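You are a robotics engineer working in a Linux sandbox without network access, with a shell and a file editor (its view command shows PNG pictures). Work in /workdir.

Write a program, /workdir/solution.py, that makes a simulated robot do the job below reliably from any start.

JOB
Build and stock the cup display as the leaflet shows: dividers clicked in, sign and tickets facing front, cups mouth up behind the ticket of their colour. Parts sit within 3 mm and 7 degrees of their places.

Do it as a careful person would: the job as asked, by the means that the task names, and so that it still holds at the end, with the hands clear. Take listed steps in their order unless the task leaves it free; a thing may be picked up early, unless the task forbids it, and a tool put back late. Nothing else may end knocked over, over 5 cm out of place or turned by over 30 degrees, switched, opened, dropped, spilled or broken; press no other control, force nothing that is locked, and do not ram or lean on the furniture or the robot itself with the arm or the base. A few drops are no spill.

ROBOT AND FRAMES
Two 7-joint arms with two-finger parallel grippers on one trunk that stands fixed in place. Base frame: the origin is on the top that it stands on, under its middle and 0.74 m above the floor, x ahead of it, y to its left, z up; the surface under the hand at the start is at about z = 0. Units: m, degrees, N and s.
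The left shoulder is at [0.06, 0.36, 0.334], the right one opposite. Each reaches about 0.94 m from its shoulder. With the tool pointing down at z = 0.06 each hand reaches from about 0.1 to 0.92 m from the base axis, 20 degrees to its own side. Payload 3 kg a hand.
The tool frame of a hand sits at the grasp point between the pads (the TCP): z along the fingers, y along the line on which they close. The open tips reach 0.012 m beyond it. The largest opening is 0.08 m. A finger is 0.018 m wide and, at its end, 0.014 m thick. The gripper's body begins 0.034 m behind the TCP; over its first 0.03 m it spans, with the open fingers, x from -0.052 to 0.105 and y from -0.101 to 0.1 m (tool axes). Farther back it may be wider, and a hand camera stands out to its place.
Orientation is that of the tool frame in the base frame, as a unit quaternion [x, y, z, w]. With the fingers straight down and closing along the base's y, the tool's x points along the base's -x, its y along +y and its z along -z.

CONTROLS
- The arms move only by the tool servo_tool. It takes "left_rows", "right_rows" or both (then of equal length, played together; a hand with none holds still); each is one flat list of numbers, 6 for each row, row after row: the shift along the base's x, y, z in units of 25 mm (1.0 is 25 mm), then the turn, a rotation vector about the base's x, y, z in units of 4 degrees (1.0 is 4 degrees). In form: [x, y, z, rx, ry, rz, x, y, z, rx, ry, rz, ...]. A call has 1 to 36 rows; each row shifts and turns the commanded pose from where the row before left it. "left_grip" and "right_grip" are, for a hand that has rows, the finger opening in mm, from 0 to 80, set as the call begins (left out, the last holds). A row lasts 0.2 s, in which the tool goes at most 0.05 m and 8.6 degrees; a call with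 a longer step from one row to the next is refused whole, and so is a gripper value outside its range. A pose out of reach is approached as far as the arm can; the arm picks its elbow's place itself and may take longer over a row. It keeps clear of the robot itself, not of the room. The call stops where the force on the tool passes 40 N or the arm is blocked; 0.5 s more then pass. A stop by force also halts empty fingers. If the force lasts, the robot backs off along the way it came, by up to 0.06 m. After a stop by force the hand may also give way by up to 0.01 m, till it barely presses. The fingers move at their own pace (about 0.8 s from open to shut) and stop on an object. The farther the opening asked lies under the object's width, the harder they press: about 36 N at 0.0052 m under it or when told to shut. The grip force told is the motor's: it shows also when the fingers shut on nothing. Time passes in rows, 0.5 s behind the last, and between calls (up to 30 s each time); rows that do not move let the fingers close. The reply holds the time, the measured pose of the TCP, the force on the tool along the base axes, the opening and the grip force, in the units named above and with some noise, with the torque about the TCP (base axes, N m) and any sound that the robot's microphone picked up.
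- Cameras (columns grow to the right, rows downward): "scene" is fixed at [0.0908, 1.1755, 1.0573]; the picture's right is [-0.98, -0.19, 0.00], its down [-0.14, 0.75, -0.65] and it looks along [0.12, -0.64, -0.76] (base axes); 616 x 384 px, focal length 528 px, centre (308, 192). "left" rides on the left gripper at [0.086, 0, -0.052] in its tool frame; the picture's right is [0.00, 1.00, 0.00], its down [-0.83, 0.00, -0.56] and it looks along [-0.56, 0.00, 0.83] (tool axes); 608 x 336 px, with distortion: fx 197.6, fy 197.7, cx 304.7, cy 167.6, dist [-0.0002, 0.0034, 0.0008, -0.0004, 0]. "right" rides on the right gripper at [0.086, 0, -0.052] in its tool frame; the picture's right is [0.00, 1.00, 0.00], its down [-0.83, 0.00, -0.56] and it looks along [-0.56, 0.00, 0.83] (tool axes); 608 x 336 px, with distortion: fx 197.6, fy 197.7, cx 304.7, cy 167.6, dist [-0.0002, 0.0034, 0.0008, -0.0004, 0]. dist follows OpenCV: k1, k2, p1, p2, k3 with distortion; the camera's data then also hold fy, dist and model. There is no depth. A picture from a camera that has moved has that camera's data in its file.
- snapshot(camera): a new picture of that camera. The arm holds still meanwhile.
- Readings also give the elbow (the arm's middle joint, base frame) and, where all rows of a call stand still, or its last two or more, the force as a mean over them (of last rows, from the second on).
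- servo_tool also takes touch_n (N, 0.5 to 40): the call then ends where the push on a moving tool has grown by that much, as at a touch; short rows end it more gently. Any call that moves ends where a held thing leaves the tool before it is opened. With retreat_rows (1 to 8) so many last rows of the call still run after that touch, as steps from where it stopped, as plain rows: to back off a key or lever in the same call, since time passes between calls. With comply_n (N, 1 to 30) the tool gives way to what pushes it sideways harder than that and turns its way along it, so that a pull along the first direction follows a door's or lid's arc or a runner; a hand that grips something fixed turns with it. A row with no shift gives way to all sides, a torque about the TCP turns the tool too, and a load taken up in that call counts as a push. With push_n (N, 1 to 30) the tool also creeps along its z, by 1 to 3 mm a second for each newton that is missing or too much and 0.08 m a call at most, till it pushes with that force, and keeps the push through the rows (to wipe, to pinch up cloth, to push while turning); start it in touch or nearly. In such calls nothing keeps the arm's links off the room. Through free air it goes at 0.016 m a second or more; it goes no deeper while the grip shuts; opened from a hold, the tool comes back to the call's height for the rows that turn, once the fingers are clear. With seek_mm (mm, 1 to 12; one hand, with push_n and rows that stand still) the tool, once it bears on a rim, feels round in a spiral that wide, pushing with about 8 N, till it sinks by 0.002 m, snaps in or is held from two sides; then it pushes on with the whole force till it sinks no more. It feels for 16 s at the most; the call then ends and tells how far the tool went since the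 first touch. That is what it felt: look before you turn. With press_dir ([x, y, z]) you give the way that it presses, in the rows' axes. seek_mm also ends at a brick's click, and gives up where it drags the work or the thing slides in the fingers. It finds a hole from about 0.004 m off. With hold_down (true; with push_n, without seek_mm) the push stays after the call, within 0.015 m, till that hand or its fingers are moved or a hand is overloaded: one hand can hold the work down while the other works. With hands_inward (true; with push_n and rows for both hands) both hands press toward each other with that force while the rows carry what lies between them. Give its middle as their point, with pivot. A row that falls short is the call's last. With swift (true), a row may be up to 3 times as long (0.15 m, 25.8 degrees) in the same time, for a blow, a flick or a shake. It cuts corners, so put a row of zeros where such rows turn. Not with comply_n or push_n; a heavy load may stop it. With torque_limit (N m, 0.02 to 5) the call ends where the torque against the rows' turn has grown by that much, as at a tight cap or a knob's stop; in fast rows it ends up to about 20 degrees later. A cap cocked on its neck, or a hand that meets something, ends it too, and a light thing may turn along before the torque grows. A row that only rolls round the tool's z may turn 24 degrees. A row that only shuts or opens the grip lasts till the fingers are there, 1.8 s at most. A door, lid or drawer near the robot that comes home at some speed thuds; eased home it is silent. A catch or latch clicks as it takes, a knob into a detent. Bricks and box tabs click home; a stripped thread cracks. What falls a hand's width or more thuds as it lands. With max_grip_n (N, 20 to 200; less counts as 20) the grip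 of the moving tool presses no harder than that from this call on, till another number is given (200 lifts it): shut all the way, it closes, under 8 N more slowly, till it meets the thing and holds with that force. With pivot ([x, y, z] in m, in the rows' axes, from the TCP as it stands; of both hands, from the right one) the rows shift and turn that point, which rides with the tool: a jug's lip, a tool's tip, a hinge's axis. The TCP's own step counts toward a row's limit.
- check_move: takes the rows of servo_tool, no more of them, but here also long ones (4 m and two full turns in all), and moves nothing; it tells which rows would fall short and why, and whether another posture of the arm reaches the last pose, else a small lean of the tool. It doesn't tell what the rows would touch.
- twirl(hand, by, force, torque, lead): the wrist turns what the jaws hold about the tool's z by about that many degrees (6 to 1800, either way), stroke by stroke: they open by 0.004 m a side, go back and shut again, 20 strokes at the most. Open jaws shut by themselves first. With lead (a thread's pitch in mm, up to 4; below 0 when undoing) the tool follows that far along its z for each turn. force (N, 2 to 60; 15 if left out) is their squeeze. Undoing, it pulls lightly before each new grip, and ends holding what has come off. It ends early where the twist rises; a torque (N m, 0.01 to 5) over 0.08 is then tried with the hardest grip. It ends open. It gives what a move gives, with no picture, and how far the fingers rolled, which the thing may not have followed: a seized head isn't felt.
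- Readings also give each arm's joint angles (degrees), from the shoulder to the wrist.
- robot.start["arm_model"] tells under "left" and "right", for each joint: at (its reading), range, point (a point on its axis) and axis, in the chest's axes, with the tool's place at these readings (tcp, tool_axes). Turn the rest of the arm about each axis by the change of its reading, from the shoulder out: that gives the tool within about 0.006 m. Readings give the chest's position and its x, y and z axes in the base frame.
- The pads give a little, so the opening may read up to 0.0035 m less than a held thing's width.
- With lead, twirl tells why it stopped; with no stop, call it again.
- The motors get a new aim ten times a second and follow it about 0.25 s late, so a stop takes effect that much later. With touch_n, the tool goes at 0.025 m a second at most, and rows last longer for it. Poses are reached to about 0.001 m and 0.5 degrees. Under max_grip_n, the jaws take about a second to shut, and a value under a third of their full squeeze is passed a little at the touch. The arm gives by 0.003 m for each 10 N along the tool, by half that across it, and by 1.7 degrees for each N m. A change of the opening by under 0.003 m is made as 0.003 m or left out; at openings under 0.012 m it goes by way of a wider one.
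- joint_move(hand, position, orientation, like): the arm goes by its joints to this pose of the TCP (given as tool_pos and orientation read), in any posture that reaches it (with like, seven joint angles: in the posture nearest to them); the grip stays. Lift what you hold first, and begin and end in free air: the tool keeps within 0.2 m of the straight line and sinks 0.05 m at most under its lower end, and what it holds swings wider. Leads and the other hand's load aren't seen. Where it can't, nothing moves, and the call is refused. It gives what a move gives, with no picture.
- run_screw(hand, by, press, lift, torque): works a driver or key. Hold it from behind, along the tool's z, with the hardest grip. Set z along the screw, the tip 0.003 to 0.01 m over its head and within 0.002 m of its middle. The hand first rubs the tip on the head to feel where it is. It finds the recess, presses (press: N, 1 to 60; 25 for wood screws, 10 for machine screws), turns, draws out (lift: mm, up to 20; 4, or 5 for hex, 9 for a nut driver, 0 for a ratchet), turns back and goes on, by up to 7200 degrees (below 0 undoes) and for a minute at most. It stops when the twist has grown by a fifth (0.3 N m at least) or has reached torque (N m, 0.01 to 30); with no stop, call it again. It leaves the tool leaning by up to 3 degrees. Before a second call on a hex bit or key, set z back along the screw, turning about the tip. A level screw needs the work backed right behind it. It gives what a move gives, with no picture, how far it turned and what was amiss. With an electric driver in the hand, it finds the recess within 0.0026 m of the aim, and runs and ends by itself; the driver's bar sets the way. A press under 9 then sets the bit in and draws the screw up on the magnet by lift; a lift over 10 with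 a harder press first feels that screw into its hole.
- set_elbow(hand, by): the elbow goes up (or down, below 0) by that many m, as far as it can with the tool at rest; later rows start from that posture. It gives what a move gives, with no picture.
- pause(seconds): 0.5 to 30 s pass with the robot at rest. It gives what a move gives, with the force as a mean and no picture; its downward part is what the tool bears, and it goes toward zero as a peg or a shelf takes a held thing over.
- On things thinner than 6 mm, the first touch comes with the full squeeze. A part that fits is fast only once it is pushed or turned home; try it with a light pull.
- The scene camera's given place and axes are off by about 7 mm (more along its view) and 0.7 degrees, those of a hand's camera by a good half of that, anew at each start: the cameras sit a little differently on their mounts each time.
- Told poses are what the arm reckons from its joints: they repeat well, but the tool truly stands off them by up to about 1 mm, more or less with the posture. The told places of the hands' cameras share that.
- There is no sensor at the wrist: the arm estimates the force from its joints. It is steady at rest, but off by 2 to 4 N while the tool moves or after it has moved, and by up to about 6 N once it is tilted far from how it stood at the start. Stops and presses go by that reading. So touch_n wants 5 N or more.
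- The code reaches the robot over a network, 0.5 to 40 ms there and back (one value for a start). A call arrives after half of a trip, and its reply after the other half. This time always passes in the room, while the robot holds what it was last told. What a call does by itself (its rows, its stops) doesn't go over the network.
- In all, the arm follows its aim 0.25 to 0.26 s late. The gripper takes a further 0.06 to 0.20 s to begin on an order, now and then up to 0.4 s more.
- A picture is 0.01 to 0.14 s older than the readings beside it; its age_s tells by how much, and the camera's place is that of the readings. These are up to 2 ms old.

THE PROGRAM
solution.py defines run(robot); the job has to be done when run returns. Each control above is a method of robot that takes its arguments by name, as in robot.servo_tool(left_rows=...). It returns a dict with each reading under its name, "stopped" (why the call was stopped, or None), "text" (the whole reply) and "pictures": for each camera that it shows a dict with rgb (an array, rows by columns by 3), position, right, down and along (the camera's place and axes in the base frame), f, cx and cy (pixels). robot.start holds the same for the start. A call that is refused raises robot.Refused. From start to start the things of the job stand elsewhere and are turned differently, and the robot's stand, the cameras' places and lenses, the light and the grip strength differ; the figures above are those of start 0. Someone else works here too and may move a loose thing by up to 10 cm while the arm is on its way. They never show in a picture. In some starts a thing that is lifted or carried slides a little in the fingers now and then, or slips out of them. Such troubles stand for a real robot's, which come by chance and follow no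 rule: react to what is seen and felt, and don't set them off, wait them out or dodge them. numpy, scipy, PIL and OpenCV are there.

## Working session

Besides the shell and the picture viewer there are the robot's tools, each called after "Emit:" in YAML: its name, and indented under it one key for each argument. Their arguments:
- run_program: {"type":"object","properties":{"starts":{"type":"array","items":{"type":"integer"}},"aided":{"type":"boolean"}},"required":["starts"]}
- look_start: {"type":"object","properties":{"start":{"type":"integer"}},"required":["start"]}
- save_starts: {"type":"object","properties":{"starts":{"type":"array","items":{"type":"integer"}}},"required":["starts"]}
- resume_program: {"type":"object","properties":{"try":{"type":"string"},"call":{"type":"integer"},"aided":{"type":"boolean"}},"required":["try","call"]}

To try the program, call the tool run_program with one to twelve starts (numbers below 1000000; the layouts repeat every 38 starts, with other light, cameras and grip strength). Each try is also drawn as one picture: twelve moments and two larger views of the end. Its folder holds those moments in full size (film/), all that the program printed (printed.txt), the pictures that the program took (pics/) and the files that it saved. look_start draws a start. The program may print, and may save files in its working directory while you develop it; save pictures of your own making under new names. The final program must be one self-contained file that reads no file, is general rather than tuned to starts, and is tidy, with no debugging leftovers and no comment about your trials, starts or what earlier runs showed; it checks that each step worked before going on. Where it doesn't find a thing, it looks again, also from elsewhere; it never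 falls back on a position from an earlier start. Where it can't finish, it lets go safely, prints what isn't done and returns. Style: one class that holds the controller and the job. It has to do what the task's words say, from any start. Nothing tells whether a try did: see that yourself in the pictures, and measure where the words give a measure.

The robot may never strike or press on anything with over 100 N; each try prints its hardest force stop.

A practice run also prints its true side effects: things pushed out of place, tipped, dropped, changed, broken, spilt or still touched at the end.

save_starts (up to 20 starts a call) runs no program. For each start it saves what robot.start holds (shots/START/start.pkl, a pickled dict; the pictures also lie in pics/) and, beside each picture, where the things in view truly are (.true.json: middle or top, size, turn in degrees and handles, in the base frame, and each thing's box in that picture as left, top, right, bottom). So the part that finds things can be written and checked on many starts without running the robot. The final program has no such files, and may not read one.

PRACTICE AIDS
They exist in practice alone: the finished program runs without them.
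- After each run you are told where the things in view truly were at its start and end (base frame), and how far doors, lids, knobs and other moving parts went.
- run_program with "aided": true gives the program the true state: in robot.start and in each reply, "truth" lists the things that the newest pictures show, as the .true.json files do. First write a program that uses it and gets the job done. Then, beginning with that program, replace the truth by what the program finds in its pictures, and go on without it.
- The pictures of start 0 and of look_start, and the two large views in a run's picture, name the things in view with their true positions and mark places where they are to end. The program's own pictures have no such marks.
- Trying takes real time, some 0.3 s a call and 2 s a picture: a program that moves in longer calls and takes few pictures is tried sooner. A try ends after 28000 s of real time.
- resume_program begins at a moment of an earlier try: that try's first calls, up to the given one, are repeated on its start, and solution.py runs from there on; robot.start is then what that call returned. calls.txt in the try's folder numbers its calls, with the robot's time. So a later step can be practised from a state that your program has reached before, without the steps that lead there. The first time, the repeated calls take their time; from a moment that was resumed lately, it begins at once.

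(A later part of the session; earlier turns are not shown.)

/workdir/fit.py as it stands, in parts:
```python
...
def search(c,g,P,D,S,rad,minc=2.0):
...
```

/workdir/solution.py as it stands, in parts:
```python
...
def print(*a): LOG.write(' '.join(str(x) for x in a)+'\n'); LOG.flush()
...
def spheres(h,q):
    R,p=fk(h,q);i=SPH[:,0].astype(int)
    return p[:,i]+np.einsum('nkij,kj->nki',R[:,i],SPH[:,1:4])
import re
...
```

View /workdir/tmp/a.png

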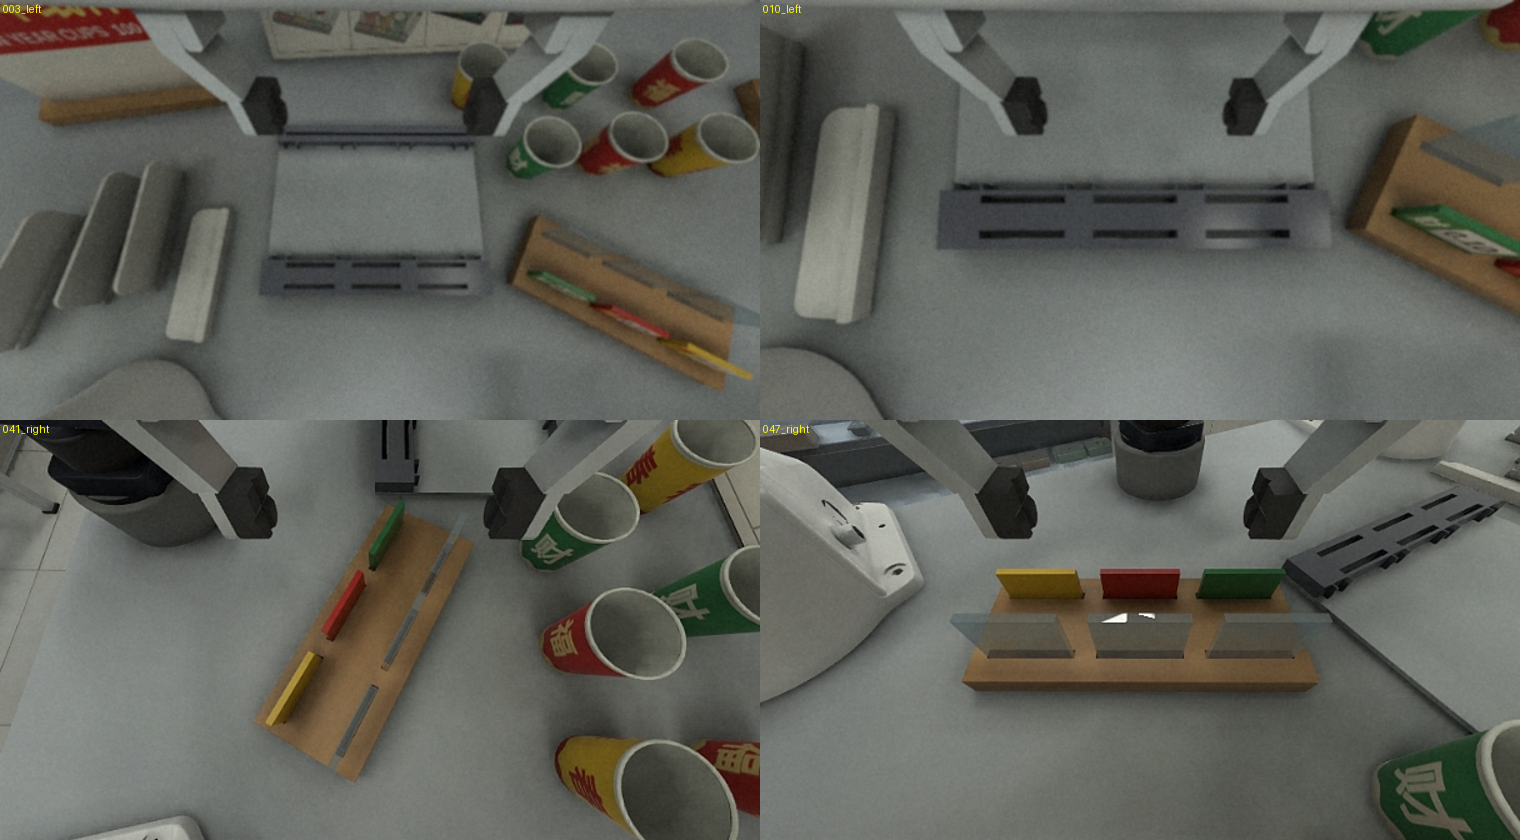

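```bash
mkdir -p /workdir/src; cd /workdir/src; cat > a_geom.py <<'E'
"""Builds and stocks the paper cup display with two arms and their hand cameras.

Poses are 4 x 4 matrices in the base frame, lengths are in metres. A flat part's own frame has
x along its length, y out of its printed face and z up.
"""
import itertools
from types import SimpleNamespace

import cv2
import numpy as np
from scipy import ndimage
from scipy.optimize import least_squares
from scipy.spatial.transform import Rotation

MM = 0.001
HANDS = ("left", "right")
OTHER = {"left": "right", "right": "left"}


# ---------------------------------------------------------------- poses

def frame(position=(0, 0, 0), rotation=np.eye(3)):
    pose = np.eye(4)
    pose[:3, :3], pose[:3, 3] = rotation, position
    return pose


def shift(x=0.0, y=0.0, z=0.0):
    return frame((x, y, z))


def turn(axis, degrees):
    return frame(rotation=Rotation.from_euler(axis, degrees, degrees=True).as_matrix())


def planar(x, y, yaw, z=0.0):
    return shift(x, y, z) @ turn("z", yaw)


def yaw_of(pose):
    return np.degrees(np.arctan2(pose[1, 0], pose[0, 0]))


def inverse(pose):
    return frame(-pose[:3, :3].T @ pose[:3, 3], pose[:3, :3].T)


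def apply(pose, points):
    return np.asarray(points) @ pose[:3, :3].T + pose[:3, 3]


def step_between(start, end):
    """The shift and the rotation vector (degrees) that lead from one pose to another."""
    spin = Rotation.from_matrix(end[:3, :3] @ start[:3, :3].T).as_rotvec(degrees=True)
    return end[:3, 3] - start[:3, 3], spin


def nudged(pose, change):
    """The pose shifted and turned (radians) along its own axes."""
    return pose @ frame(change[:3], Rotation.from_rotvec(change[3:6]).as_matrix())


def dot(a, b):
    return (a * b).sum(-1)


def norm(a):
    return np.sqrt(dot(a, a))


def unit(a):
    return a / np.maximum(norm(a), 1e-12)[..., None]


DOWN = turn("y", 180)


# ---------------------------------------------------------------- the arms

# Modified Denavit-Hartenberg rows (a, d, twist in quarter turns) of the right arm, which the left mirrors.
LINKS = ((0, 0.333, 0), (0, 0, -1), (0, 0.316, 1), (0.0825, 0, 1),
         (-0.0825, 0.384, -1), (0, 0, 1), (0.088, 0, 1), (0, 0.207, 0))
ARM_BASE = np.array([0.06, -0.36, 0.001])
MIRROR = {"right": np.ones(3), "left": np.array([1.0, -1.0, 1.0])}
HAND_MOUNT = np.radians(225)
READING_SIGN = np.array([1, 1, 1, -1, 1, -1, 1])
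READING_ZERO = np.array([0, 0, 0, 0, 0, 180, 45])
JOINT_LOW = np.radians([-164, -99, -164, -174, -164, 1, -164])
JOINT_HIGH = np.radians([164, 99, 164, -6, 164, 213, 164])
JOINT_LEVER = np.array([0.8, 0.8, 0.5, 0.5, 0.25, 0.25, 0.15])
RAISED = np.radians([0, -25, 0, -115, 0, 90, 45])

# Spheres that fill the links: link, centre in its frame, radius.
LINK_SPHERES = np.array([
    (0, 0, -.08, 0, .06), (0, 0, -.03, 0, .06), (0, 0, 0, -.12, .06), (0, 0, 0, -.17, .06),
    (0, 0, -.025, -.07, .06), (1, 0, 0, .03, .06), (1, 0, 0, .08, .06), (1, 0, -.12, 0, .06),
    (1, 0, -.17, 0, .06), (1, 0, -.07, .025, .06), (2, 0, 0, -.06, .05), (2, 0, 0, -.1, .06),
    (2, .08, .06, 0, .055), (2, .08, .02, 0, .055), (2, .04, .03, -.035, .055), (3, 0, 0, .02, .055),
    (3, 0, 0, .06, .055), (3, -.08, .095, 0, .06), (3, -.08, .06, 0, .055), (3, -.04, .035, .03, .055),
    (4, 0, .055, 0, .052), (4, 0, .075, 0, .052), (4, 0, 0, -.22, .06), (4, 0, .05, -.18, .05),
    (4, 0, .075, -.14, .035), (4, 0, .082, -.11, .033), (4, 0, .087, -.08, .033), (4, 0, .09, -.05, .035),
    (5, 0, 0, 0, .055), (5, .088, .035, 0, .05), (5, .088, -.01, 0, .05), (5, .045, 0, 0, .05),
    (6, 0, 0, .08, .048), (6, .045, .045, .083, .028)])
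SPHERE_LINK = LINK_SPHERES[:, 0].astype(int)

# Spheres that fill the gripper's body, its side box and the camera: centre in the tool frame, radius.
BODY_SPHERES = np.array(
    [(0, y, z, .021) for y in np.linspace(-.081, .081, 9) for z in (-.055, -.082)]
    + [(x, y, -.044, .010) for y in np.linspace(-.088, .088, 13) for x in (-.008, .008)]
    + [(-.040, y, z, .014) for y in np.linspace(-.034, .034, 5) for z in (-.049, -.066)]
    + [(.090, y, -.058, .021) for y in (-.004, .004)]
    + [(0, 0, -.09, .033), (.04, 0, -.077, .012), (.06, 0, -.069, .012)])

# Spheres that fill one finger, measured from its pad.
FINGER_SPHERES = np.array(
    [(x, y, z, r) for x in (-.005, .005) for y, z, r in ((.004, .008, .004), (.010, .008, .004))]
    + [(x, y, z, r) for x in (-.003, .003)
       for y, z, r in ((.008, .001, .008), (.010, -.008, .009), (.013, -.018, .010), (.016, -.028, .011))])


def hand_spheres(opening):
    finger = FINGER_SPHERES + (0, opening / 2, 0, 0)
    return np.vstack([BODY_SPHERES, finger, finger * (1, -1, 1, 1)])


def link_frames(hand, joints):
    """Axes and origins of the seven links and the tool for each row of joint angles."""
    joints = np.atleast_2d(joints)
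    count, mirror = len(joints), MIRROR[hand]
    axes, origin = np.tile(np.eye(3), (count, 1, 1)), np.tile(ARM_BASE, (count, 1))
    all_axes, origins = [], []
    for (a, d, twist), angle in zip(LINKS, [*joints.T, np.full(count, -HAND_MOUNT)]):
        x, y, z = axes.transpose(2, 0, 1)
        if twist:
            y, z = twist * z, -twist * y
        origin = origin + a * x + d * z
        c, s = np.cos(angle)[:, None], np.sin(angle)[:, None]
        axes = np.stack([c * x + s * y, c * y - s * x, z], 2)
        all_axes.append(axes)
        origins.append(origin)
    all_axes = np.stack(all_axes, 1) * mirror[:, None]
    all_axes[:, -1] *= mirror
    return all_axes, np.stack(origins, 1) * mirror


def tool_pose(hand, joints):
    axes, origins = link_frames(hand, joints)
    return frame(origins[0, -1], axes[0, -1])


def arm_spheres(hand, joints, on_tool):
    """Centres (posture, sphere, 3) and radii of the links' spheres and of those riding on the tool."""
    axes, origins = link_frames(hand, joints)
    links = origins[:, SPHERE_LINK] + np.einsum("nkij,kj->nki", axes[:, SPHERE_LINK], LINK_SPHERES[:, 1:4])
    riding = origins[:, -1:] + on_tool[:, :3] @ axes[:, -1].transpose(0, 2, 1)
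    return np.concatenate([links, riding], 1), np.r_[LINK_SPHERES[:, 4], on_tool[:, 3]]


def limit_gap(joints):
    return np.minimum(joints - JOINT_LOW, JOINT_HIGH - joints).min(-1)


def postures(hand, pose, count=140):
    """Joint angles that reach the tool pose, solved in closed form for a range of last joint angles."""
    mirror = MIRROR[hand]
    position, axes = pose[:3, 3] * mirror, pose[:3, :3] * mirror[:, None] * mirror
    q7 = np.linspace(JOINT_LOW[6], JOINT_HIGH[6], count)
    roll = (q7 - HAND_MOUNT)[:, None]
    x6, y6 = np.cos(roll) * axes[:, 0] - np.sin(roll) * axes[:, 1], -axes[:, 2]
    y5 = -np.cross(x6, y6)
    to_shoulder = ARM_BASE + (0, 0, 0.333) - position - 0.207 * y6 + 0.088 * x6
    upper, fore = np.hypot(0.316, 0.0825), np.hypot(0.384, 0.0825)
    along_x, along_y = dot(to_shoulder, x6), dot(to_shoulder, y6)
    with np.errstate(invalid="ignore"):
        q4 = np.arccos((upper ** 2 + fore ** 2 - dot(to_shoulder, to_shoulder)) / (2 * upper * fore))
        q4 -= np.pi + np.arctan2(0.0825, 0.316) + np.arctan2(0.0825, 0.384)
        c4, s4 = np.cos(q4), np.sin(q4)
        side = np.sign(0.0825 - 0.0825 * c4 - 0.316 * s4)
        spread = np.arccos((0.0825 * s4 - 0.316 * c4 - 0.384) / np.hypot(along_x, along_y))
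    found = []
    for wrist, shoulder in itertools.product((1, -1), repeat=2):
        q6 = (np.arctan2(along_x, along_y) + wrist * spread + 0.5) % (2 * np.pi) - 0.5
        c6, s6 = np.cos(q6)[:, None], np.sin(q6)[:, None]
        x5, z5 = c6 * x6 - s6 * y6, s6 * x6 + c6 * y6
        q5 = np.arctan2(-dot(to_shoulder, y5) * side, dot(to_shoulder, x5) * side)
        x4 = np.cos(q5)[:, None] * x5 - np.sin(q5)[:, None] * y5
        x3, z3 = c4[:, None] * x4 - s4[:, None] * z5, s4[:, None] * x4 + c4[:, None] * z5
        q2 = shoulder * np.arccos(np.clip(z3[:, 2], -1, 1))
        q1 = np.arctan2(shoulder * z3[:, 1], shoulder * z3[:, 0])
        z2 = np.stack([-np.sin(q1), np.cos(q1), 0 * q1], 1)
        q3 = np.arctan2(dot(x3, z2), dot(x3, np.cross(z2, z3)))
        found.append(np.stack([q1, q2, q3, q4, q5, q6, q7], 1))
    found = np.vstack(found)
    return found[limit_gap(found) > 0.02]


def follow(hand, joints, goal, steps=10):
    """Where each posture ends when its tool goes straight to the goal, and whether it gets there."""
    joints = np.array(joints, ndmin=2)
    sign = MIRROR[hand][1]
    for left in [*range(steps, 0, -1), 1, 1, 1]:
        axes, origins = link_frames(hand, joints)
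        spin = Rotation.from_matrix(goal[:3, :3] @ axes[:, -1].transpose(0, 2, 1)).as_rotvec()
        error = np.hstack([goal[:3, 3] - origins[:, -1], 0.3 * spin])
        pivots = sign * axes[:, :7, :, 2]
        jacobian = np.concatenate([np.cross(pivots, origins[:, -1:] - origins[:, :7]), 0.3 * pivots], 2)
        damped = jacobian.transpose(0, 2, 1) @ jacobian + 1e-4 * np.eye(6)
        joints = joints + (jacobian @ np.linalg.solve(damped, error[..., None] / left))[..., 0]
    return joints, norm(error) < 0.5 * MM


# ---------------------------------------------------------------- distances

def solid(pose, half, rounding=0.0):
    """A box whose upright edges may be rounded, as one row of numbers."""
    return np.r_[inverse(pose)[:3].ravel(), half, rounding]


def post(x, y, bottom, top, radius):
    return solid(shift(x, y, (bottom + top) / 2), (radius, radius, (top - bottom) / 2), radius)


def solid_gaps(points, solids):
    """The distance from each point to the nearest solid; negative inside."""
    flat = points.reshape(-1, 3).astype(np.float32)
    gaps = np.full(len(flat), 1.0, np.float32)
    for row in np.asarray(solids, np.float32):
        to_local, half, rounding = row[:12].reshape(3, 4), row[12:15], row[15]
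        x, y, z = np.abs(to_local[:, :3] @ flat.T + to_local[:, 3:]) - half[:, None]
        x, y = x + rounding, y + rounding
        level = np.hypot(np.maximum(x, 0), np.maximum(y, 0)) + np.minimum(np.maximum(x, y), 0) - rounding
        gap = np.hypot(np.maximum(level, 0), np.maximum(z, 0)) + np.minimum(np.maximum(level, z), 0)
        np.minimum(gaps, gap, out=gaps)
    return gaps.reshape(points.shape[:-1])


def sphere_gaps(centres, radii, others, other_radii):
    """The least gap between two sets of spheres, for each posture."""
    centres, others = centres.astype(np.float32), others.astype(np.float32)
    squares = dot(centres, centres)[..., None] + dot(others, others)[..., None, :]
    squares -= 2 * centres @ np.swapaxes(others, -1, -2)
    gaps = np.sqrt(np.maximum(squares, 0)) - (radii[:, None] + other_radii).astype(np.float32)
    return gaps.min((-1, -2))

E
cat > /workdir/ex6.py <<'E'
import re
LOG=open('log.txt','w')
np.set_printoptions(suppress=True,linewidth=200)
def log(*a): LOG.write(' '.join(str(x) for x in a)+'\n'); LOG.flush()
class X:
    def __init__(s,r): s.r=r; s.st=r.start
    def q(s,h): return np.radians(READING_SIGN*np.array(s.st[h+'_joint angles'])+READING_ZERO)
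    def T(s,h): return frame(s.st[h+'_tool_pos'],Rotation.from_quat(s.st[h+'_orientation']).as_matrix())
    def jm(s,h,q):
        T=tool_pose(h,q)
        try: s.st=s.r.joint_move(hand=h,position=T[:3,3].tolist(),orientation=Rotation.from_matrix(T[:3,:3]).as_quat().tolist(),like=((np.degrees(q)-READING_ZERO)*READING_SIGN).tolist())
        except s.r.Refused as e: log('REFUSED',h,np.degrees(q).round(),e); return False
        return True
    def near(s,h,T,like):
        Q=postures(h,T,400)
        return Q[np.abs(Q-np.radians(like)).sum(1).argmin()] if len(Q) else None
    def gaps(s,h):
        C,r=arm_spheres(h,s.q(h),hand_spheres(s.st[h+'_width']));C=C[0]
        o=OTHER[h];D,rr=arm_spheres(o,s.q(o),hand_spheres(s.st[o+'_width']));D=D[0]
        L=np.r_[SPHERE_LINK+1,[8]*len(BODY_SPHERES),[9]*2*len(FINGER_SPHERES)]
        out=[]
        G=norm(C[:,None]-D)-r[:,None]-rr;i,j=np.unravel_index(G.argmin(),G.shape);out.append(f'other {G.min()*1000:.0f} {L[i]}({i})-{L[j]}({j})')
        G=norm(C[:,None]-C)-r[:,None]-r;G[~((L[:,None]>=5)&(L<=2))]=1;i,j=np.unravel_index(G.argmin(),G.shape);out.append(f'self {G.min()*1000:.0f} {L[i]}({i})-{L[j]}({j})')
        G=norm(C[:,None]-C)-r[:,None]-r;G[~((L[:,None]>=8)&(L<=5))]=1;i,j=np.unravel_index(G.argmin(),G.shape);out.append(f'wrist {G.min()*1000:.0f} {L[i]}({i})-{L[j]}({j})')
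        G=np.minimum(*[solid_gaps(C,[post(.06,y,0,.14,.06)]) for y in(.36,-.36)])-r;G[L<=2]=1;i=G.argmin();out.append(f'base {G.min()*1000:.0f} {L[i]}({i}) z{C[i,2]*1000:.0f}')
        a=np.array([0,0,.1]);d=unit(np.array([-.1,0,.45]));t=np.maximum((C-a)@d,-.1);G=norm(C-a-t[:,None]*d)-r;i=G.argmin();out.append(f'mast {G.min()*1000:.0f} {L[i]} z{C[i,2]*1000:.0f}')
        return ' | '.join(out)
    def push(s,h,T,like,d,rv=(0,0,0),tag=''):
        q=s.near(h,T,like)
        if q is None: log(tag,'no ik');return
        if not s.jm(h,q): return
        s.st=s.r.servo_tool(**{h+'_rows':[float(x) for x in np.r_[np.array(d)/.025,np.array(rv)/4]/36]*36})
        m=re.search(r'row (\d+): ([^;)]*)',s.st['text'])
        log(tag,(s.T(h)[:3,3]*1000).round(),np.degrees(s.q(h)).round(),m.group(2)[-22:] if m else 'free',s.st['stopped'] or '',s.gaps(h))
        back=s.T(h);dd,rr=step_between(back,T)
        s.st=s.r.servo_tool(**{h+'_rows':[float(x) for x in np.r_[dd/.025,rr/4]/14]*14})
def run(robot):
    x=X(robot);x.jm('left',RAISED);log(x.T('left')[:3,3])
    Z=lambda a:turn('z',a);Y=lambda a:turn('y',a);XX=lambda a:turn('x',a)
    R='right'
    x.push(R,shift(.3,.36,.1)@Z(180)@DOWN,[70,30,0,-100,0,130,-60],[-.15,0,0],tag='a')
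    x.push(R,shift(.3,.43,.1)@Y(20)@Z(180)@DOWN,[70,30,0,-100,0,130,-60],[-.18,0,0],tag='b')
    x.push(R,shift(.3,.36,.17)@Y(20)@Z(180)@DOWN,[70,30,0,-100,0,130,-60],[-.2,0,0],tag='c')
    x.push(R,shift(.33,.3,.17)@Z(90)@DOWN,[70,30,0,-100,0,130,30],[-.2,0,0],tag='d')
    x.push(R,shift(.33,.3,.3)@Z(90)@DOWN,[70,10,0,-100,0,130,30],[-.2,0,0],tag='e')
    x.push(R,shift(.25,0,.2)@Z(90)@DOWN,[60,0,0,-130,0,130,30],[-.3,0,0],tag='mast')
    x.push(R,shift(.25,0,.35)@Z(0)@DOWN,[60,0,0,-130,0,130,100],[-.3,0,0],tag='mast')
    x.push(R,shift(.25,0.0,.3)@Z(180)@DOWN,[60,0,0,-130,0,130,-60],[-.35,0,0],tag='mast')
    x.jm(R,RAISED)
    L='left'
    x.push(L,shift(.3,.45,.1)@Y(20)@Z(180)@DOWN,[0,0,0,-160,0,140,-135],[-.2,0,0],tag='own1')
    x.push(L,shift(.3,.45,.1)@Y(35)@Z(180)@DOWN,[0,0,0,-160,0,140,-135],[-.2,0,0],tag='own2')
    x.push(L,shift(.1,.66,.1)@Z(90)@Y(25)@Z(90)@DOWN,[-80,0,0,-160,0,140,-45],[0,-.2,0],tag='own3')
    x.push(L,shift(.1,.66,.06)@Z(90)@Y(40)@Z(0)@DOWN,[-80,0,0,-160,0,140,45],[0,-.2,0],tag='own4')
    x.push(L,shift(.1,.70,.2)@Z(90)@Y(0)@Z(0)@DOWN,[-80,0,0,-160,0,140,45],[0,-.2,0],tag='own5')
    x.push(L,shift(.1,.70,.1)@Z(90)@XX(40)@Z(0)@DOWN,[-80,0,0,-160,60,140,45],[0,-.2,0],tag='own6')
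    x.push(L,shift(.4,.5,.3)@DOWN,[0,0,0,-130,0,130,45],[0,0,0],[0,110,0],tag='wrist')
    x.push(L,shift(.4,.5,.3)@Z(90)@DOWN,[0,0,0,-130,0,130,-45],[0,0,0],[0,110,0],tag='wrist')
    x.push(L,shift(.4,.5,.3)@Z(170)@DOWN,[0,0,0,-130,0,130,-135],[0,0,0],[0,110,0],tag='wrist')
    x.jm(L,RAISED)
    # hands facing
    x.jm(L,x.near(L,shift(.4,.0,.4)@XX(-90)@DOWN,[-10,0,20,-130,-80,90,45]));log(np.degrees(x.q(L)).round(),x.T(L).round(2)[:3].tolist())
    x.push(R,shift(.4,-.15,.4)@XX(90)@Z(90)@DOWN,[-10,0,20,-130,-80,90,-45],[0,.16,0],tag='face')
    x.push(R,shift(.4,-.15,.4)@XX(90)@Z(90)@DOWN,[-10,0,20,-130,-80,90,-45],[0,.0,0],tag='face')
    for dx in (.03,.06,.09,-.06):
        log(dx,robot.check_move(right_rows=[dx/.025,0,0,0,0,0]+[0,.25/35/.025,0,0,0,0]*35)['text'][:230])
E
cd /workdir; cat src/a_geom.py ex6.py > solution.py; python3 -c "
from solution import *
import time
for h in HANDS:
  T=shift(.4,.1,.2)@turn('z',30)@turn('x',20)@DOWN;Q=postures(h,T);print(len(Q),max(np.abs(tool_pose(h,q)-T).max() for q in Q))
  t=time.time();G=shift(0,0,-.1)@T;Q2,ok=follow(h,Q,G);print(ok.mean(),np.abs(tool_pose(h,Q2[0])-G).max(),time.time()-t)
"
```

```text
86 1.0547118733938987e-14
1.0 5.562023064342725e-12 0.0055654048919677734
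69 9.755020001072813e-16
1.0 5.574092682881963e-12 0.004721403121948242
```

Emit:
run_program:
  starts: [4]
  aided: true

```text
start 4: the program ran to its end; ended at 246 s after 62 calls; force stops 2, the hardest at 40 N; side effects: none; picture: runs/010_start4/film.png
truly, at the start (base frame, m): front stop middle [0.239, -0.226, 0.03], turned -86.0 degrees; red price ticket middle [0.196, -0.297, 0.023], turned -86.0 degrees; small red cup middle [0.35, -0.29, 0.03], turned -90.0 degrees; small red cup middle [0.491, -0.394, 0.03], turned -87.0 degrees; front stop middle [0.244, -0.293, 0.03], turned -86.0 degrees; yellow price ticket middle [0.201, -0.365, 0.023], turned -86.0 degrees; small yellow cup middle [0.358, -0.396, 0.03], turned -70.0 degrees; small yellow cup middle [0.45, -0.177, 0.03], turned -83.0 degrees; front stop middle [0.249, -0.361, 0.03], turned -86.0 degrees; green price ticket middle [0.191, -0.229, 0.023], turned -86.0 degrees; small green cup middle [0.347, -0.203, 0.03], turned -37.0 degrees; small green cup middle [0.442, -0.29, 0.03], turned -65.0 degrees; header sign middle [0.429, 0.266, 0.08], turned -96.0 degrees; lane divider middle [0.274, 0.172, 0.023], turned -89.0 degrees; lane divider middle [0.256, 0.201, 0.023], turned -90.0 degrees; lane divider middle [0.308, 0.137, 0.023], turned -86.0 degrees
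truly, at the end (base frame, m): front stop middle [0.239, -0.226, 0.03], turned -86.0 degrees; red price ticket middle [0.196, -0.297, 0.023], turned -86.0 degrees; small red cup middle [0.35, -0.29, 0.03], turned -90.0 degrees; small red cup middle [0.491, -0.394, 0.03], turned -87.0 degrees; front stop middle [0.244, -0.293, 0.03], turned -86.0 degrees; yellow price ticket middle [0.201, -0.365, 0.023], turned -86.0 degrees; small yellow cup middle [0.358, -0.396, 0.03], turned -70.0 degrees; small yellow cup middle [0.45, -0.177, 0.03], turned -83.0 degrees; front stop middle [0.249, -0.361, 0.03], turned -86.0 degrees; green price ticket middle [0.191, -0.229, 0.023], turned -86.0 degrees; small green cup middle [0.347, -0.203, 0.03], turned -37.0 degrees; small green cup middle [0.442, -0.29, 0.03], turned -65.0 degrees; header sign middle [0.429, 0.266, 0.08], turned -96.0 degrees; lane divider middle [0.274, 0.172, 0.023], turned -89.0 degrees; lane divider middle [0.256, 0.201, 0.023], turned -90.0 degrees; lane divider middle [0.308, 0.137, 0.023], turned -86.0 degrees
```

```bash
cd /workdir; cut -c1-330 runs/010_start4/log.txt
```

```text
[0.473  0.3603 0.531 ]
a [220. 360. 100.] [ 34.  87.  82. -73. -85.  96. -28.] uld meet the other arm  other 8 5(21)-2(6) | self 228 5(22)-2(8) | wrist 56 8(51)-5(20) | base 47 8(82) z149 | mast 241 2 z334
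b no ik
c [154. 360. 170.] [ 34.  82.  83. -73. -60. 100. -31.] uld meet the other arm  other 2 8(82)-1(2) | self 227 5(22)-2(8) | wrist 57 8(51)-5(20) | base 41 9(93) z164 | mast 241 2 z334
d [201. 300. 170.] [ 33.  49.  57. -94. -46. 118.  58.] uld meet the other arm  other 4 8(76)-1(2) | self 212 5(22)-2(8) | wrist 71 8(90)-5(20) | base 47 9(94) z163 | mast 218 5 z415
e [230. 300. 300.] [ 72.  25.   4. -88.  -2. 114.  32.] uld meet the other arm  other 13 8(50)-2(6) | self 218 5(22)-2(8) | wrist 70 8(51)-5(21) | base 165 9(94) z292 | mast 165 3 z588
mast [ 88.  -0. 200.] [  73.  -20.   14. -162.    8.  142.   35.]  meet the robot's body  other 173 7(32)-2(6) | self 93 5(22)-2(8) | wrist 71 8(90)-5(20) | base 221 8(89) z258 | mast 19 8 z255
mast [ 58.   0. 350.] [  70.  -36.   18. -149.   11.  114.  125.]  meet the robot's body  other 130 8(50)-2(6) | self 123 5(22)-2(8) | wrist 70 8(35)-5(20) | base 314 3(11) z508 | mast 16 8 z408
mast [ 18.   0. 300.] [  77.  -33.   19. -154.   12.  122.  -48.]  meet the robot's body  other 123 8(34)-2(6) | self 112 5(22)-2(8) | wrist 65 8(51)-5(20) | base 286 8(53) z344 | mast 18 8 z349
own1 [250. 450. 100.] [  33.  -32.  -70. -174.  -52.  127. -119.]  meet the robot's body  other 454 2(6)-2(6) | self 7 5(27)-1(0) | wrist 71 8(90)-5(20) | base 106 8(86) z160 | mast 240 2 z334
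own2 [193. 450. 100.] [  35.  -31.  -72. -174.  -48.  113. -120.]  meet the robot's body  other 456 2(6)-2(6) | self 9 5(26)-1(0) | wrist 66 8(86)-1(3) | base 67 9(94) z96 | mast 242 2 z334
own3 [100. 516. 102.] [  45.   99.  -82. -174.   81.   63.   91.]  (1 is at the shoulder  other 387 3(10)-2(6) | self 24 6(28)-1(0) | wrist 32 8(76)-1(3) | base 46 8(76) z179 | mast 248 2 z334
own4 [ 58. 516.  10.] [ -38.   45.  -42. -149.   37.  106.   63.] free stopped in row 5 (left hand): the force on the tool passed its limit at 40 N (the readings are from after the stop); the commanded pose is now the measured one other 459 2(6)-2(6) | self 111 8(77)-1(3) | wrist 71 8(90)-5(20) | base 66 9(96) z41 | mast 276 2 z
own5 [100. 601. 200.] [-138.  -99.   71. -174.   72.   79.    4.]  (1 is at the shoulder  other 397 3(10)-2(6) | self 30 6(28)-2(6) | wrist 39 8(88)-2(6) | base 131 8(89) z259 | mast 246 1 z334
own6 [101. 533. 101.] [  85.   99.  -65. -174.   75.   85.   42.]  (1 is at the shoulder  other 245 4(16)-2(6) | self 33 8(89)-1(3) | wrist 33 8(89)-1(3) | base 32 8(89) z148 | mast 110 3 z248
wrist [400. 500. 300.] [ -16.   37.    4. -100.  -22.   28.   32.] free  other 443 2(6)-2(6) | self 205 5(22)-2(8) | wrist 33 8(88)-5(22) | base 313 3(11) z506 | mast 252 2 z334
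wrist [400. 500. 300.] [ -16.   37.    5. -100.  -22.   28.  122.] free  other 444 2(6)-2(6) | self 206 5(22)-2(8) | wrist 39 8(77)-5(22) | base 302 9(108) z256 | mast 252 2 z334
wrist [400. 500. 300.] [ -16.   37.    5. -101.  -22.   28. -158.] free  other 443 2(6)-2(6) | self 205 5(22)-2(8) | wrist 56 8(51)-5(26) | base 308 8(89) z197 | mast 252 2 z334
[  -6.  -22.   32. -152.  115.  100.    3.] [[-1.0, -0.0, -0.0, 0.4], [0.0, 0.0, -1.0, 0.0], [0.0, -1.0, 0.0, 0.4]]
face [400.   8. 400.] [  -3.  -21.   30. -151.  115.  103.  -88.] free  other 15 9(105)-8(82) | self 119 5(22)-2(8) | wrist 71 8(90)-5(20) | base 336 3(11) z536 | mast 229 3 z643
face [ 400. -150.  400.] [ -12.  -27.   12. -158.   93.   85.  -87.] free  other 136 9(93)-9(107) | self 101 5(22)-2(8) | wrist 71 8(90)-5(20) | base 325 8(51) z399 | mast 236 3 z646
0.03 every row is in reach
0.06 every row is in reach
0.09 every row is in reach
-0.06 every row is in reach
```

```bash
cd /workdir
cd src; cat > b_model.py <<'E'

# ---------------------------------------------------------------- the room and the kit

TABLE = solid(shift(0.4, 0, -0.5), (2, 2, 0.5))
WALL = solid(shift(1.33, 0, 0), (0.5, 2, 2))
LOW_THINGS = solid(shift(0.4, 0, 0), (2, 2, 0.055))
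# The arms' feet and the mast between them, with the berth that the arms keep from them.
ROBOT_SOLIDS = np.array(
    [post(0.06, y, -0.1, 0.145, 0.097) for y in (-0.36, 0.36)]
    + [solid(shift(-0.03, y, 0), (0.09, 0.12, 0.145), 0.03) for y in (-0.36, 0.36)]
    + [post(0, 0, -0.1, 0.07, 0.053), solid(shift(-0.016, 0, 0.087), (0.099, 0.032, 0.023)),
       solid(shift(0, 0, 0.1) @ turn("y", -12.5) @ shift(z=0.5), (0.03, 0.03, 0.5), 0.03)])
ARM_MARGIN = 0.015
TRAVEL_MARGIN = 0.015

SIZE = {"divider": np.array([140, 4, 46]) * MM, "stop": np.array([52, 5, 50]) * MM,
        "ticket": np.array([52, 5, 36]) * MM, "sign": np.array([220, 4, 150]) * MM,
        "cup": np.array([58, 58, 60]) * MM}
RAIL_TOP, SEAT = 19 * MM, 5 * MM
LANES = {"red": 70 * MM, "yellow": 0.0, "green": -70 * MM}
DIVIDER_ROWS = np.array([105, 35, -35, -105]) * MM
SLOT_ROW = {"ticket": -97.7 * MM, "stop": -75.8 * MM, "sign": 81.3 * MM}
CUP_ROWS = (-35 * MM, 35 * MM)

# What each kind of thing fills, as boxes in its own frame: centre, half size and rounding in mm.
SHAPES = {
    "divider": [((0, 0, 0), (70, 2, 23), 0), ((0, 0, -17), (70, 6, 6), 0)],
    "stop": [((0, 0, 0), (26, 2.5, 25), 0)],
    "ticket": [((0, 0, 0), (26, 2.5, 18), 0)],
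    "sign": [((0, 0, 0), (110, 2, 75), 0)],
    "cup": [((0, 0, 0), (29, 29, 30), 29)],
    "tray": [((0, 0, 2.5), (100, 123, 2.5), 0), ((-88, 0, 9.5), (19, 123, 9.5), 0),
             ((82, 0, 9.5), (12, 123, 9.5), 0)],
    "rack": [((0, 0, 9), (107, 38, 9), 0)],
    "holder": [((0, 0, 9), (123, 25, 9), 0)],
}


def thing(kind, pose, colour=None):
    return SimpleNamespace(kind=kind, pose=pose, colour=colour, place=None)


def solids_of(item):
    return [solid(item.pose @ frame(np.array(centre) * MM), np.array(half) * MM, rounding * MM)
            for centre, half, rounding in SHAPES[item.kind]]


def part_spheres(kind, pose):
    """Spheres that fill a part."""
    if kind == "cup":
        return np.c_[apply(pose, [(0, 0, -0.006), (0, 0, 0.012)]), (0.03, 0.032)]
    length, _, height = SIZE[kind] / 2 - 5 * MM
    xs, zs = (np.linspace(-half, half, int(half / 0.011) + 2) for half in (length, height))
    grid = [(x, 0, z) for x in xs for z in zs]
    return np.c_[apply(pose, grid), np.full(len(grid), 7 * MM)]


CAMERA = frame((0.086, 0, -0.052), unit(np.array([[0, 1, 0], [-0.829, 0, -0.559], [-0.559, 0, 0.829]])).T)


class Setback(Exception):
    pass

E
cat > d_motion.py <<'E'

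class CupDisplay:
    """The controller and the job."""

    def __init__(self, robot):
        self.robot = robot
        self.now = robot.start
        self.aim = {hand: self.tool(hand) for hand in HANDS}
        self.load = dict.fromkeys(HANDS)
        self.things = []
        self.fixtures = [TABLE, WALL]
        self.random = np.random.default_rng(0)

    # ------------------------------------------------------------ readings

    def tool(self, hand):
        return frame(self.now[f"{hand}_tool_pos"], Rotation.from_quat(self.now[f"{hand}_orientation"]).as_matrix())

    def joints(self, hand):
        return np.radians(READING_SIGN * np.array(self.now[f"{hand}_joint angles"]) + READING_ZERO)

    def opening(self, hand):
        return self.now[f"{hand}_width"]

    # ------------------------------------------------------------ short straight moves

    def servo(self, hand, *poses, pace=0.03, rest=0, opening=None, **options):
        """Leads the tool through the poses at `pace` metres a row. False if it was stopped on the way."""
        rows, last = [], self.aim[hand]
        for pose in poses:
            move, spin = step_between(last, pose)
            count = int(np.ceil(max(norm(move) / pace, norm(spin) / min(8, 400 * pace), 1)))
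            rows += [np.r_[move / 0.025, spin / 4] / count] * count
            last = pose
        rows += [np.zeros(6)] * rest
        if opening is not None:
            options[f"{hand}_grip"] = float(np.clip(opening / MM, 0, 80))
        for first in range(0, len(rows), 36):
            options[f"{hand}_rows"] = np.concatenate(rows[first:first + 36]).tolist()
            self.now = self.robot.servo_tool(**options)
            if self.now["stopped"] or "out of reach" in self.now["text"]:
                self.aim[hand] = self.tool(hand)
                return False
        self.aim[hand] = self.tool(hand) if "push_n" in options else last
        return True

    def set_opening(self, hand, opening, **options):
        self.servo(hand, rest=1, opening=opening, **options)
        for _ in range(4):
            before = self.opening(hand)
            if opening > 0 and abs(before - opening) < 1.5 * MM:
                return
            self.servo(hand, rest=1)
            if abs(self.opening(hand) - before) < 0.3 * MM:
                return

    # ------------------------------------------------------------ keeping clear

    def solids(self, without=()):
        held = [load.item for load in self.load.values() if load]
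        standing = [item for item in self.things if not any(item is other for other in (*without, *held))]
        return self.fixtures + [row for item in standing for row in solids_of(item)]

    def on_tool(self, hand):
        load = self.load[hand]
        spheres = hand_spheres(self.opening(hand))
        return np.vstack([spheres, part_spheres(load.item.kind, load.pose)]) if load else spheres

    def slack(self, hand, joints, on_tool, solids, margin, other_joints=None):
        """How much more room each posture has than it needs."""
        centres, radii = arm_spheres(hand, joints, on_tool)
        other = OTHER[hand]
        others, other_radii = arm_spheres(
            other, self.joints(other) if other_joints is None else other_joints, self.on_tool(other))
        shoulder, forearm, riding = slice(0, 10), slice(22, 28), slice(len(LINK_SPHERES), None)
        margins = np.r_[np.full(len(LINK_SPHERES), ARM_MARGIN), np.full(len(on_tool), margin)]
        free = centres[:, 10:]
        gaps = np.minimum(solid_gaps(free, solids) - margins[10:], solid_gaps(free, ROBOT_SOLIDS)) - radii[10:]
        return np.min([
            gaps.min(1),
            sphere_gaps(centres, radii, others[0], other_radii) - ARM_MARGIN,
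            sphere_gaps(centres[:, 22:], radii[22:], centres[:, shoulder], radii[shoulder]) - ARM_MARGIN,
            sphere_gaps(centres[:, riding], radii[riding], centres[:, forearm], radii[forearm]) - ARM_MARGIN], 0)

    def posture_for(self, hand, poses, on_tool, solids, margin, other_joints=None):
        """The easiest posture at the last pose from which the tool can go straight along the poses."""
        joints = postures(hand, poses[0])
        joints = joints[(limit_gap(joints) > 0.05) & (joints[:, 3] < -0.7)]
        cost = (0.25 * joints[:, 2] ** 2 + 0.15 * joints[:, 4] ** 2 + 2 * np.exp(-limit_gap(joints) / 0.15)
                + 0.15 * np.abs(joints - self.joints(hand)) @ JOINT_LEVER)
        order = np.argsort(cost)
        order = np.r_[order[:12:2], order[12::max(1, len(order) // 24)]]
        joints, cost = joints[order], cost[order]
        for index, pose in enumerate(poses):
            if len(joints) and index:
                joints, arrived = follow(hand, joints, pose)
                good = arrived & (limit_gap(joints) > 0.04) & (joints[:, 3] < -0.65)
                joints, cost = joints[good], cost[good]
            if not len(joints):
                return None
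            slack = self.slack(hand, joints, on_tool, solids, margin, other_joints)
            joints, cost = joints[slack > 0], (cost + 0.4 * np.exp(-np.abs(slack) / 0.008))[slack > 0]
        return SimpleNamespace(joints=joints[cost.argmin()], cost=cost.min()) if len(joints) else None

    # ------------------------------------------------------------ long moves

    def route(self, hand, goal):
        """Postures that lead to the goal through free air."""
        start, on_tool, solids = self.joints(hand), self.on_tool(hand), self.solids() + [LOW_THINGS]
        ends = np.array([start, goal])
        tight = np.minimum(self.slack(hand, ends, on_tool, solids, TRAVEL_MARGIN), 0) - 2 * MM

        def length(a, b):
            return np.abs(a - b) @ JOINT_LEVER

        def roomy(joints):
            needed = np.minimum((tight + 0.05 * length(joints[:, None], ends)).min(1), 0)
            return self.slack(hand, joints, on_tool, solids, TRAVEL_MARGIN) >= needed

        def passable(a, b):
            way = np.linspace(a, b, int(length(a, b) / 0.03) + 3)[1:-1]
            return roomy(way[len(way) // 2 % 4::4]).all() and roomy(way).all()

        if passable(start, goal):
            return [goal]
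        lifted = [[follow(hand, end, shift(out, 0, up) @ tool_pose(hand, end))[0][0]
                   for out, up in ((0, 0.08), (0.06, 0.08), (0, 0.18), (0.1, 0.2))] for end in ends]
        share = self.random.random((160, 1))
        stray = self.random.random((160, 1))
        vias = (1 - stray) * (start + share * (goal - start)) + stray * RAISED
        vias[:, 6] = (start + share * (goal - start))[:, 6]
        vias = np.vstack([*lifted, vias + self.random.normal(0, 0.5, vias.shape) * stray])
        vias = vias[limit_gap(vias) > 0.04]
        vias = vias[roomy(vias)]
        after_start, before_goal = [], []
        for via in vias[np.argsort(length(vias, start) + length(vias, goal))][:60]:
            leaves, arrives = passable(start, via), passable(via, goal)
            if leaves and arrives:
                return [via, goal]
            after_start += [via] * leaves
            before_goal += [via] * arrives
        pairs = sorted(itertools.product(after_start, before_goal),
                       key=lambda pair: length(start, pair[0]) + length(*pair) + length(pair[1], goal))
        for first, second in pairs[:60]:
            if passable(first, second):
                return [first, second, goal]
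        for first in after_start[:3]:
            for second in before_goal[:3]:
                if passable(first, RAISED) and passable(RAISED, second):
                    return [first, RAISED, second, goal]
        raise Setback(f"no free way for the {hand} arm")

    def joint_step(self, hand, goal):
        """One straight move in the joints, cut in two while the tool would swing wide."""
        start = self.joints(hand)
        way = link_frames(hand, np.linspace(start, goal, 13))[1][:, -1]
        if (norm(way - np.linspace(way[0], way[-1], 13)).max() > 0.12
                or way[:, 2].min() < min(way[0, 2], way[-1, 2]) - 0.03):
            self.joint_step(hand, (start + goal) / 2)
            self.joint_step(hand, goal)
            return
        pose = tool_pose(hand, goal)
        try:
            self.now = self.robot.joint_move(
                hand=hand, position=pose[:3, 3].tolist(),
                orientation=Rotation.from_matrix(pose[:3, :3]).as_quat().tolist(),
                like=((np.degrees(goal) - READING_ZERO) * READING_SIGN).tolist())
        except self.robot.Refused as refusal:
            raise Setback(f"the {hand} arm refused a move: {refusal}") from refusal
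        arrived = norm(self.tool(hand)[:3, 3] - pose[:3, 3]) < 3 * MM and not self.now["stopped"]
        self.aim[hand] = pose if arrived else self.tool(hand)
        if not arrived:
            raise Setback(f"the {hand} arm was stopped on its way")

    def travel(self, hand, goal):
        if np.abs(goal - self.joints(hand)).max() > 0.02:
            for joints in self.route(hand, goal):
                self.joint_step(hand, joints)

    def park(self, hand):
        if np.abs(RAISED - self.joints(hand)).max() > 0.1:
            self.travel(hand, RAISED)

    def go_to(self, hand, pose):
        """Takes the tool to a pose in free air. False if no posture reaches it."""
        found = self.posture_for(hand, [pose], self.on_tool(hand), self.solids() + [LOW_THINGS], TRAVEL_MARGIN)
        if found:
            self.travel(hand, found.joints)
        return bool(found)
E
cat > ../dev.py <<'E'


# ======== development only
import time as _time, pickle as _pickle, traceback as _tb
np.set_printoptions(suppress=True,linewidth=200)
_LOG=None
def log(*a):
    global _LOG
    if _LOG is None: _LOG=open('log.txt','w')
    _LOG.write(' '.join(str(x) for x in a)+'\n'); _LOG.flush()
def mm(v): return (np.asarray(v)*1000).round(1)
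def show(s,h,tag=''):
    d,r=step_between(s.aim[h],s.tool(h))
    extra=[l for l in s.now['text'].split('\n') if not l.startswith(('left_','right_','time_s','chest','left joints','right joints','stop'))]
    log(tag,h[0],mm(s.tool(h)[:3,3]),'e',mm(d),r.round(1),'F',np.round(s.now[h+'_ft_force']).astype(int),'w',mm(s.opening(h)),(s.now['stopped'] or '')[:110],extra or '')
E
cat > ../ex7.py <<'E'
def camera_pose(position,azimuth,lean):
    return frame(position)@turn('z',azimuth)@turn('y',34-lean)@DOWN@shift(*-CAMERA[:3,3])
def run(robot):
    s=CupDisplay(robot)
    s.fixtures+=[solid(shift(.7,0,0),(.14,2,.27)),solid(shift(.5,0,0),(.2,2,.16))]
    truth={}
    def snap(h):
        r=robot.snapshot(camera=h)
        for t in r.get('truth',[]) if isinstance(r.get('truth',[]),list) else r['truth'].get('things',[]):
            truth[(t['name'],tuple(t['centre']))]=t
    t0=_time.time()
    for h,ys in (('right',(0,-.22,-.44)),('left',(.66,.44,.22))):
        for y in ys:
            ok=s.go_to(h,camera_pose((.25,y,.36),0,14)); log(h,y,ok,np.degrees(s.joints(h)).round(),round(_time.time()-t0,1),s.now['time_s']); snap(h)
        if h=='right': s.park(h)
    _pickle.dump(list(truth.values()),open('truth.pkl','wb'))
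E
cd ..; cat src/a_geom.py src/b_model.py src/d_motion.py dev.py ex7.py > solution.py; python3 -c "
import pickle;d=pickle.load(open('shots/0/start.pkl','rb'));print(d.keys());print({k:(v if k!='rgb' else v.shape) for k,v in d['pictures']['left'].items()})"; cat shots/0/pics/000_left.true.json | head -c 700
```

```text
dict_keys(['stopped', 'text', 'time_s', 'left_tool_pos', 'left_orientation', 'left_ft_force', 'left_wrist_torque', 'left_width', 'left_grasp_force', 'left_joint angles', 'left_elbow', 'right_tool_pos', 'right_orientation', 'right_ft_force', 'right_wrist_torque', 'right_width', 'right_grasp_force', 'right_joint angles', 'right_elbow', 'chest position', 'chest axes', 'pictures', 'arm_model'])
{'position': array([0.3567, 0.5044, 0.3992]), 'right': array([-3.e-04,  1.e+00, -5.e-04]), 'down': array([8.279e-01, 6.000e-04, 5.609e-01]), 'along': array([ 5.609e-01, -3.000e-04, -8.279e-01]), 'f': 197.6, 'cx': 304.7, 'cy': 167.6, 'fy': 197.7, 'dist': array([-0.0002,  0.0034,  0.0008, -0.0004,  0.    ]), 'model': 'radial', 'age_s': 0.027, 'rgb': (336, 608, 3)}
{"time_s": 0.0, "things": [{"name": "front stop", "centre": [0.183, 0.147, 0.03], "size": [0.052, 0.005, 0.05], "yaw": -62.0, "tilt": 0, "foot_top_z": [0.005, 0.055]}, {"name": "red price ticket", "centre": [0.172, 0.065, 0.023], "size": [0.052, 0.005, 0.036], "yaw": -62.0, "tilt": 0, "foot_top_z": [0.005, 0.041]}, {"name": "small red cup", "centre": [0.35, 0.06, 0.03], "size": [0.058, 0.058, 0.06], "yaw": -90.0, "tilt": 0, "foot_top_z": [0.0, 0.06], "box": [-12, 10, 42, 57]}, {"name": "small red cup", "centre": [0.536, 0.076, 0.03], "size": [0.058, 0.058, 0.06], "yaw": -97.0, "tilt": 0, "foot_top_z": [0.0, 0.06], "box": [62, 128, 117, 162]}, {"name": "front stop", "centre": [0.214, 0.087, 0
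```

Emit:
run_program:
  starts: [6]
  aided: true

```text
start 6: the program crashed; ended at 5 s after 6 calls; force stops 0; side effects: none; picture: runs/011_start6/film.png
truly, at the start (base frame, m): front stop middle [0.232, -0.264, 0.03], turned -92.0 degrees; red price ticket middle [0.182, -0.331, 0.023], turned -92.0 degrees; small red cup middle [0.35, -0.34, 0.03], turned -90.0 degrees; small red cup middle [0.445, -0.442, 0.03], turned -120.0 degrees; front stop middle [0.23, -0.332, 0.03], turned -92.0 degrees; yellow price ticket middle [0.179, -0.399, 0.023], turned -92.0 degrees; small yellow cup middle [0.335, -0.477, 0.03], turned -81.0 degrees; small yellow cup middle [0.462, -0.24, 0.03], turned -69.0 degrees; front stop middle [0.227, -0.4, 0.03], turned -92.0 degrees; green price ticket middle [0.184, -0.263, 0.023], turned -92.0 degrees; small green cup middle [0.327, -0.249, 0.03], turned -41.0 degrees; small green cup middle [0.445, -0.332, 0.03], turned -64.0 degrees; header sign middle [0.462, 0.217, 0.08], turned -101.0 degrees; lane divider middle [0.284, 0.085, 0.023], turned -92.0 degrees; lane divider middle [0.307, 0.152, 0.004], turned 97.0 degrees; lane divider middle [0.301, 0.214, 0.023], turned -96.0 degrees
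truly, at the end (base frame, m): front stop middle [0.232, -0.264, 0.03], turned -92.0 degrees; red price ticket middle [0.182, -0.331, 0.023], turned -92.0 degrees; small red cup middle [0.35, -0.34, 0.03], turned -90.0 degrees; small red cup middle [0.445, -0.442, 0.03], turned -120.0 degrees; front stop middle [0.23, -0.332, 0.03], turned -92.0 degrees; yellow price ticket middle [0.179, -0.399, 0.023], turned -92.0 degrees; small yellow cup middle [0.335, -0.477, 0.03], turned -81.0 degrees; small yellow cup middle [0.462, -0.24, 0.03], turned -69.0 degrees; front stop middle [0.227, -0.4, 0.03], turned -92.0 degrees; green price ticket middle [0.184, -0.263, 0.023], turned -92.0 degrees; small green cup middle [0.327, -0.249, 0.03], turned -41.0 degrees; small green cup middle [0.445, -0.332, 0.03], turned -64.0 degrees; header sign middle [0.462, 0.217, 0.08], turned -101.0 degrees; lane divider middle [0.284, 0.085, 0.023], turned -92.0 degrees; lane divider middle [0.307, 0.152, 0.004], turned 97.0 degrees; lane divider middle [0.301, 0.214, 0.023], turned -96.0 degrees
Traceback (most recent call last):
  File "solution.py", line 525, in run
    ok=s.go_to(h,camera_pose((.25,y,.36),0,14)); log(h,y,ok,np.degrees(s.joints(h)).round(),round(_time.time()-t0,1),s.now['time_s']); snap(h)
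  File "solution.py", line 495, in go_to
    self.travel(hand, found.joints)
    ~~~~~~~~~~~^^^^^^^^^^^^^^^^^^^^
  File "solution.py", line 484, in travel
    for joints in self.route(hand, goal):
                  ~~~~~~~~~~^^^^^^^^^^^^
  File "solution.py", line 447, in route
    after_start += [via] * leaves
                   ~~~~~~^~~~~~~~
TypeError: can't multiply sequence by non-int of type 'numpy.bool'
```

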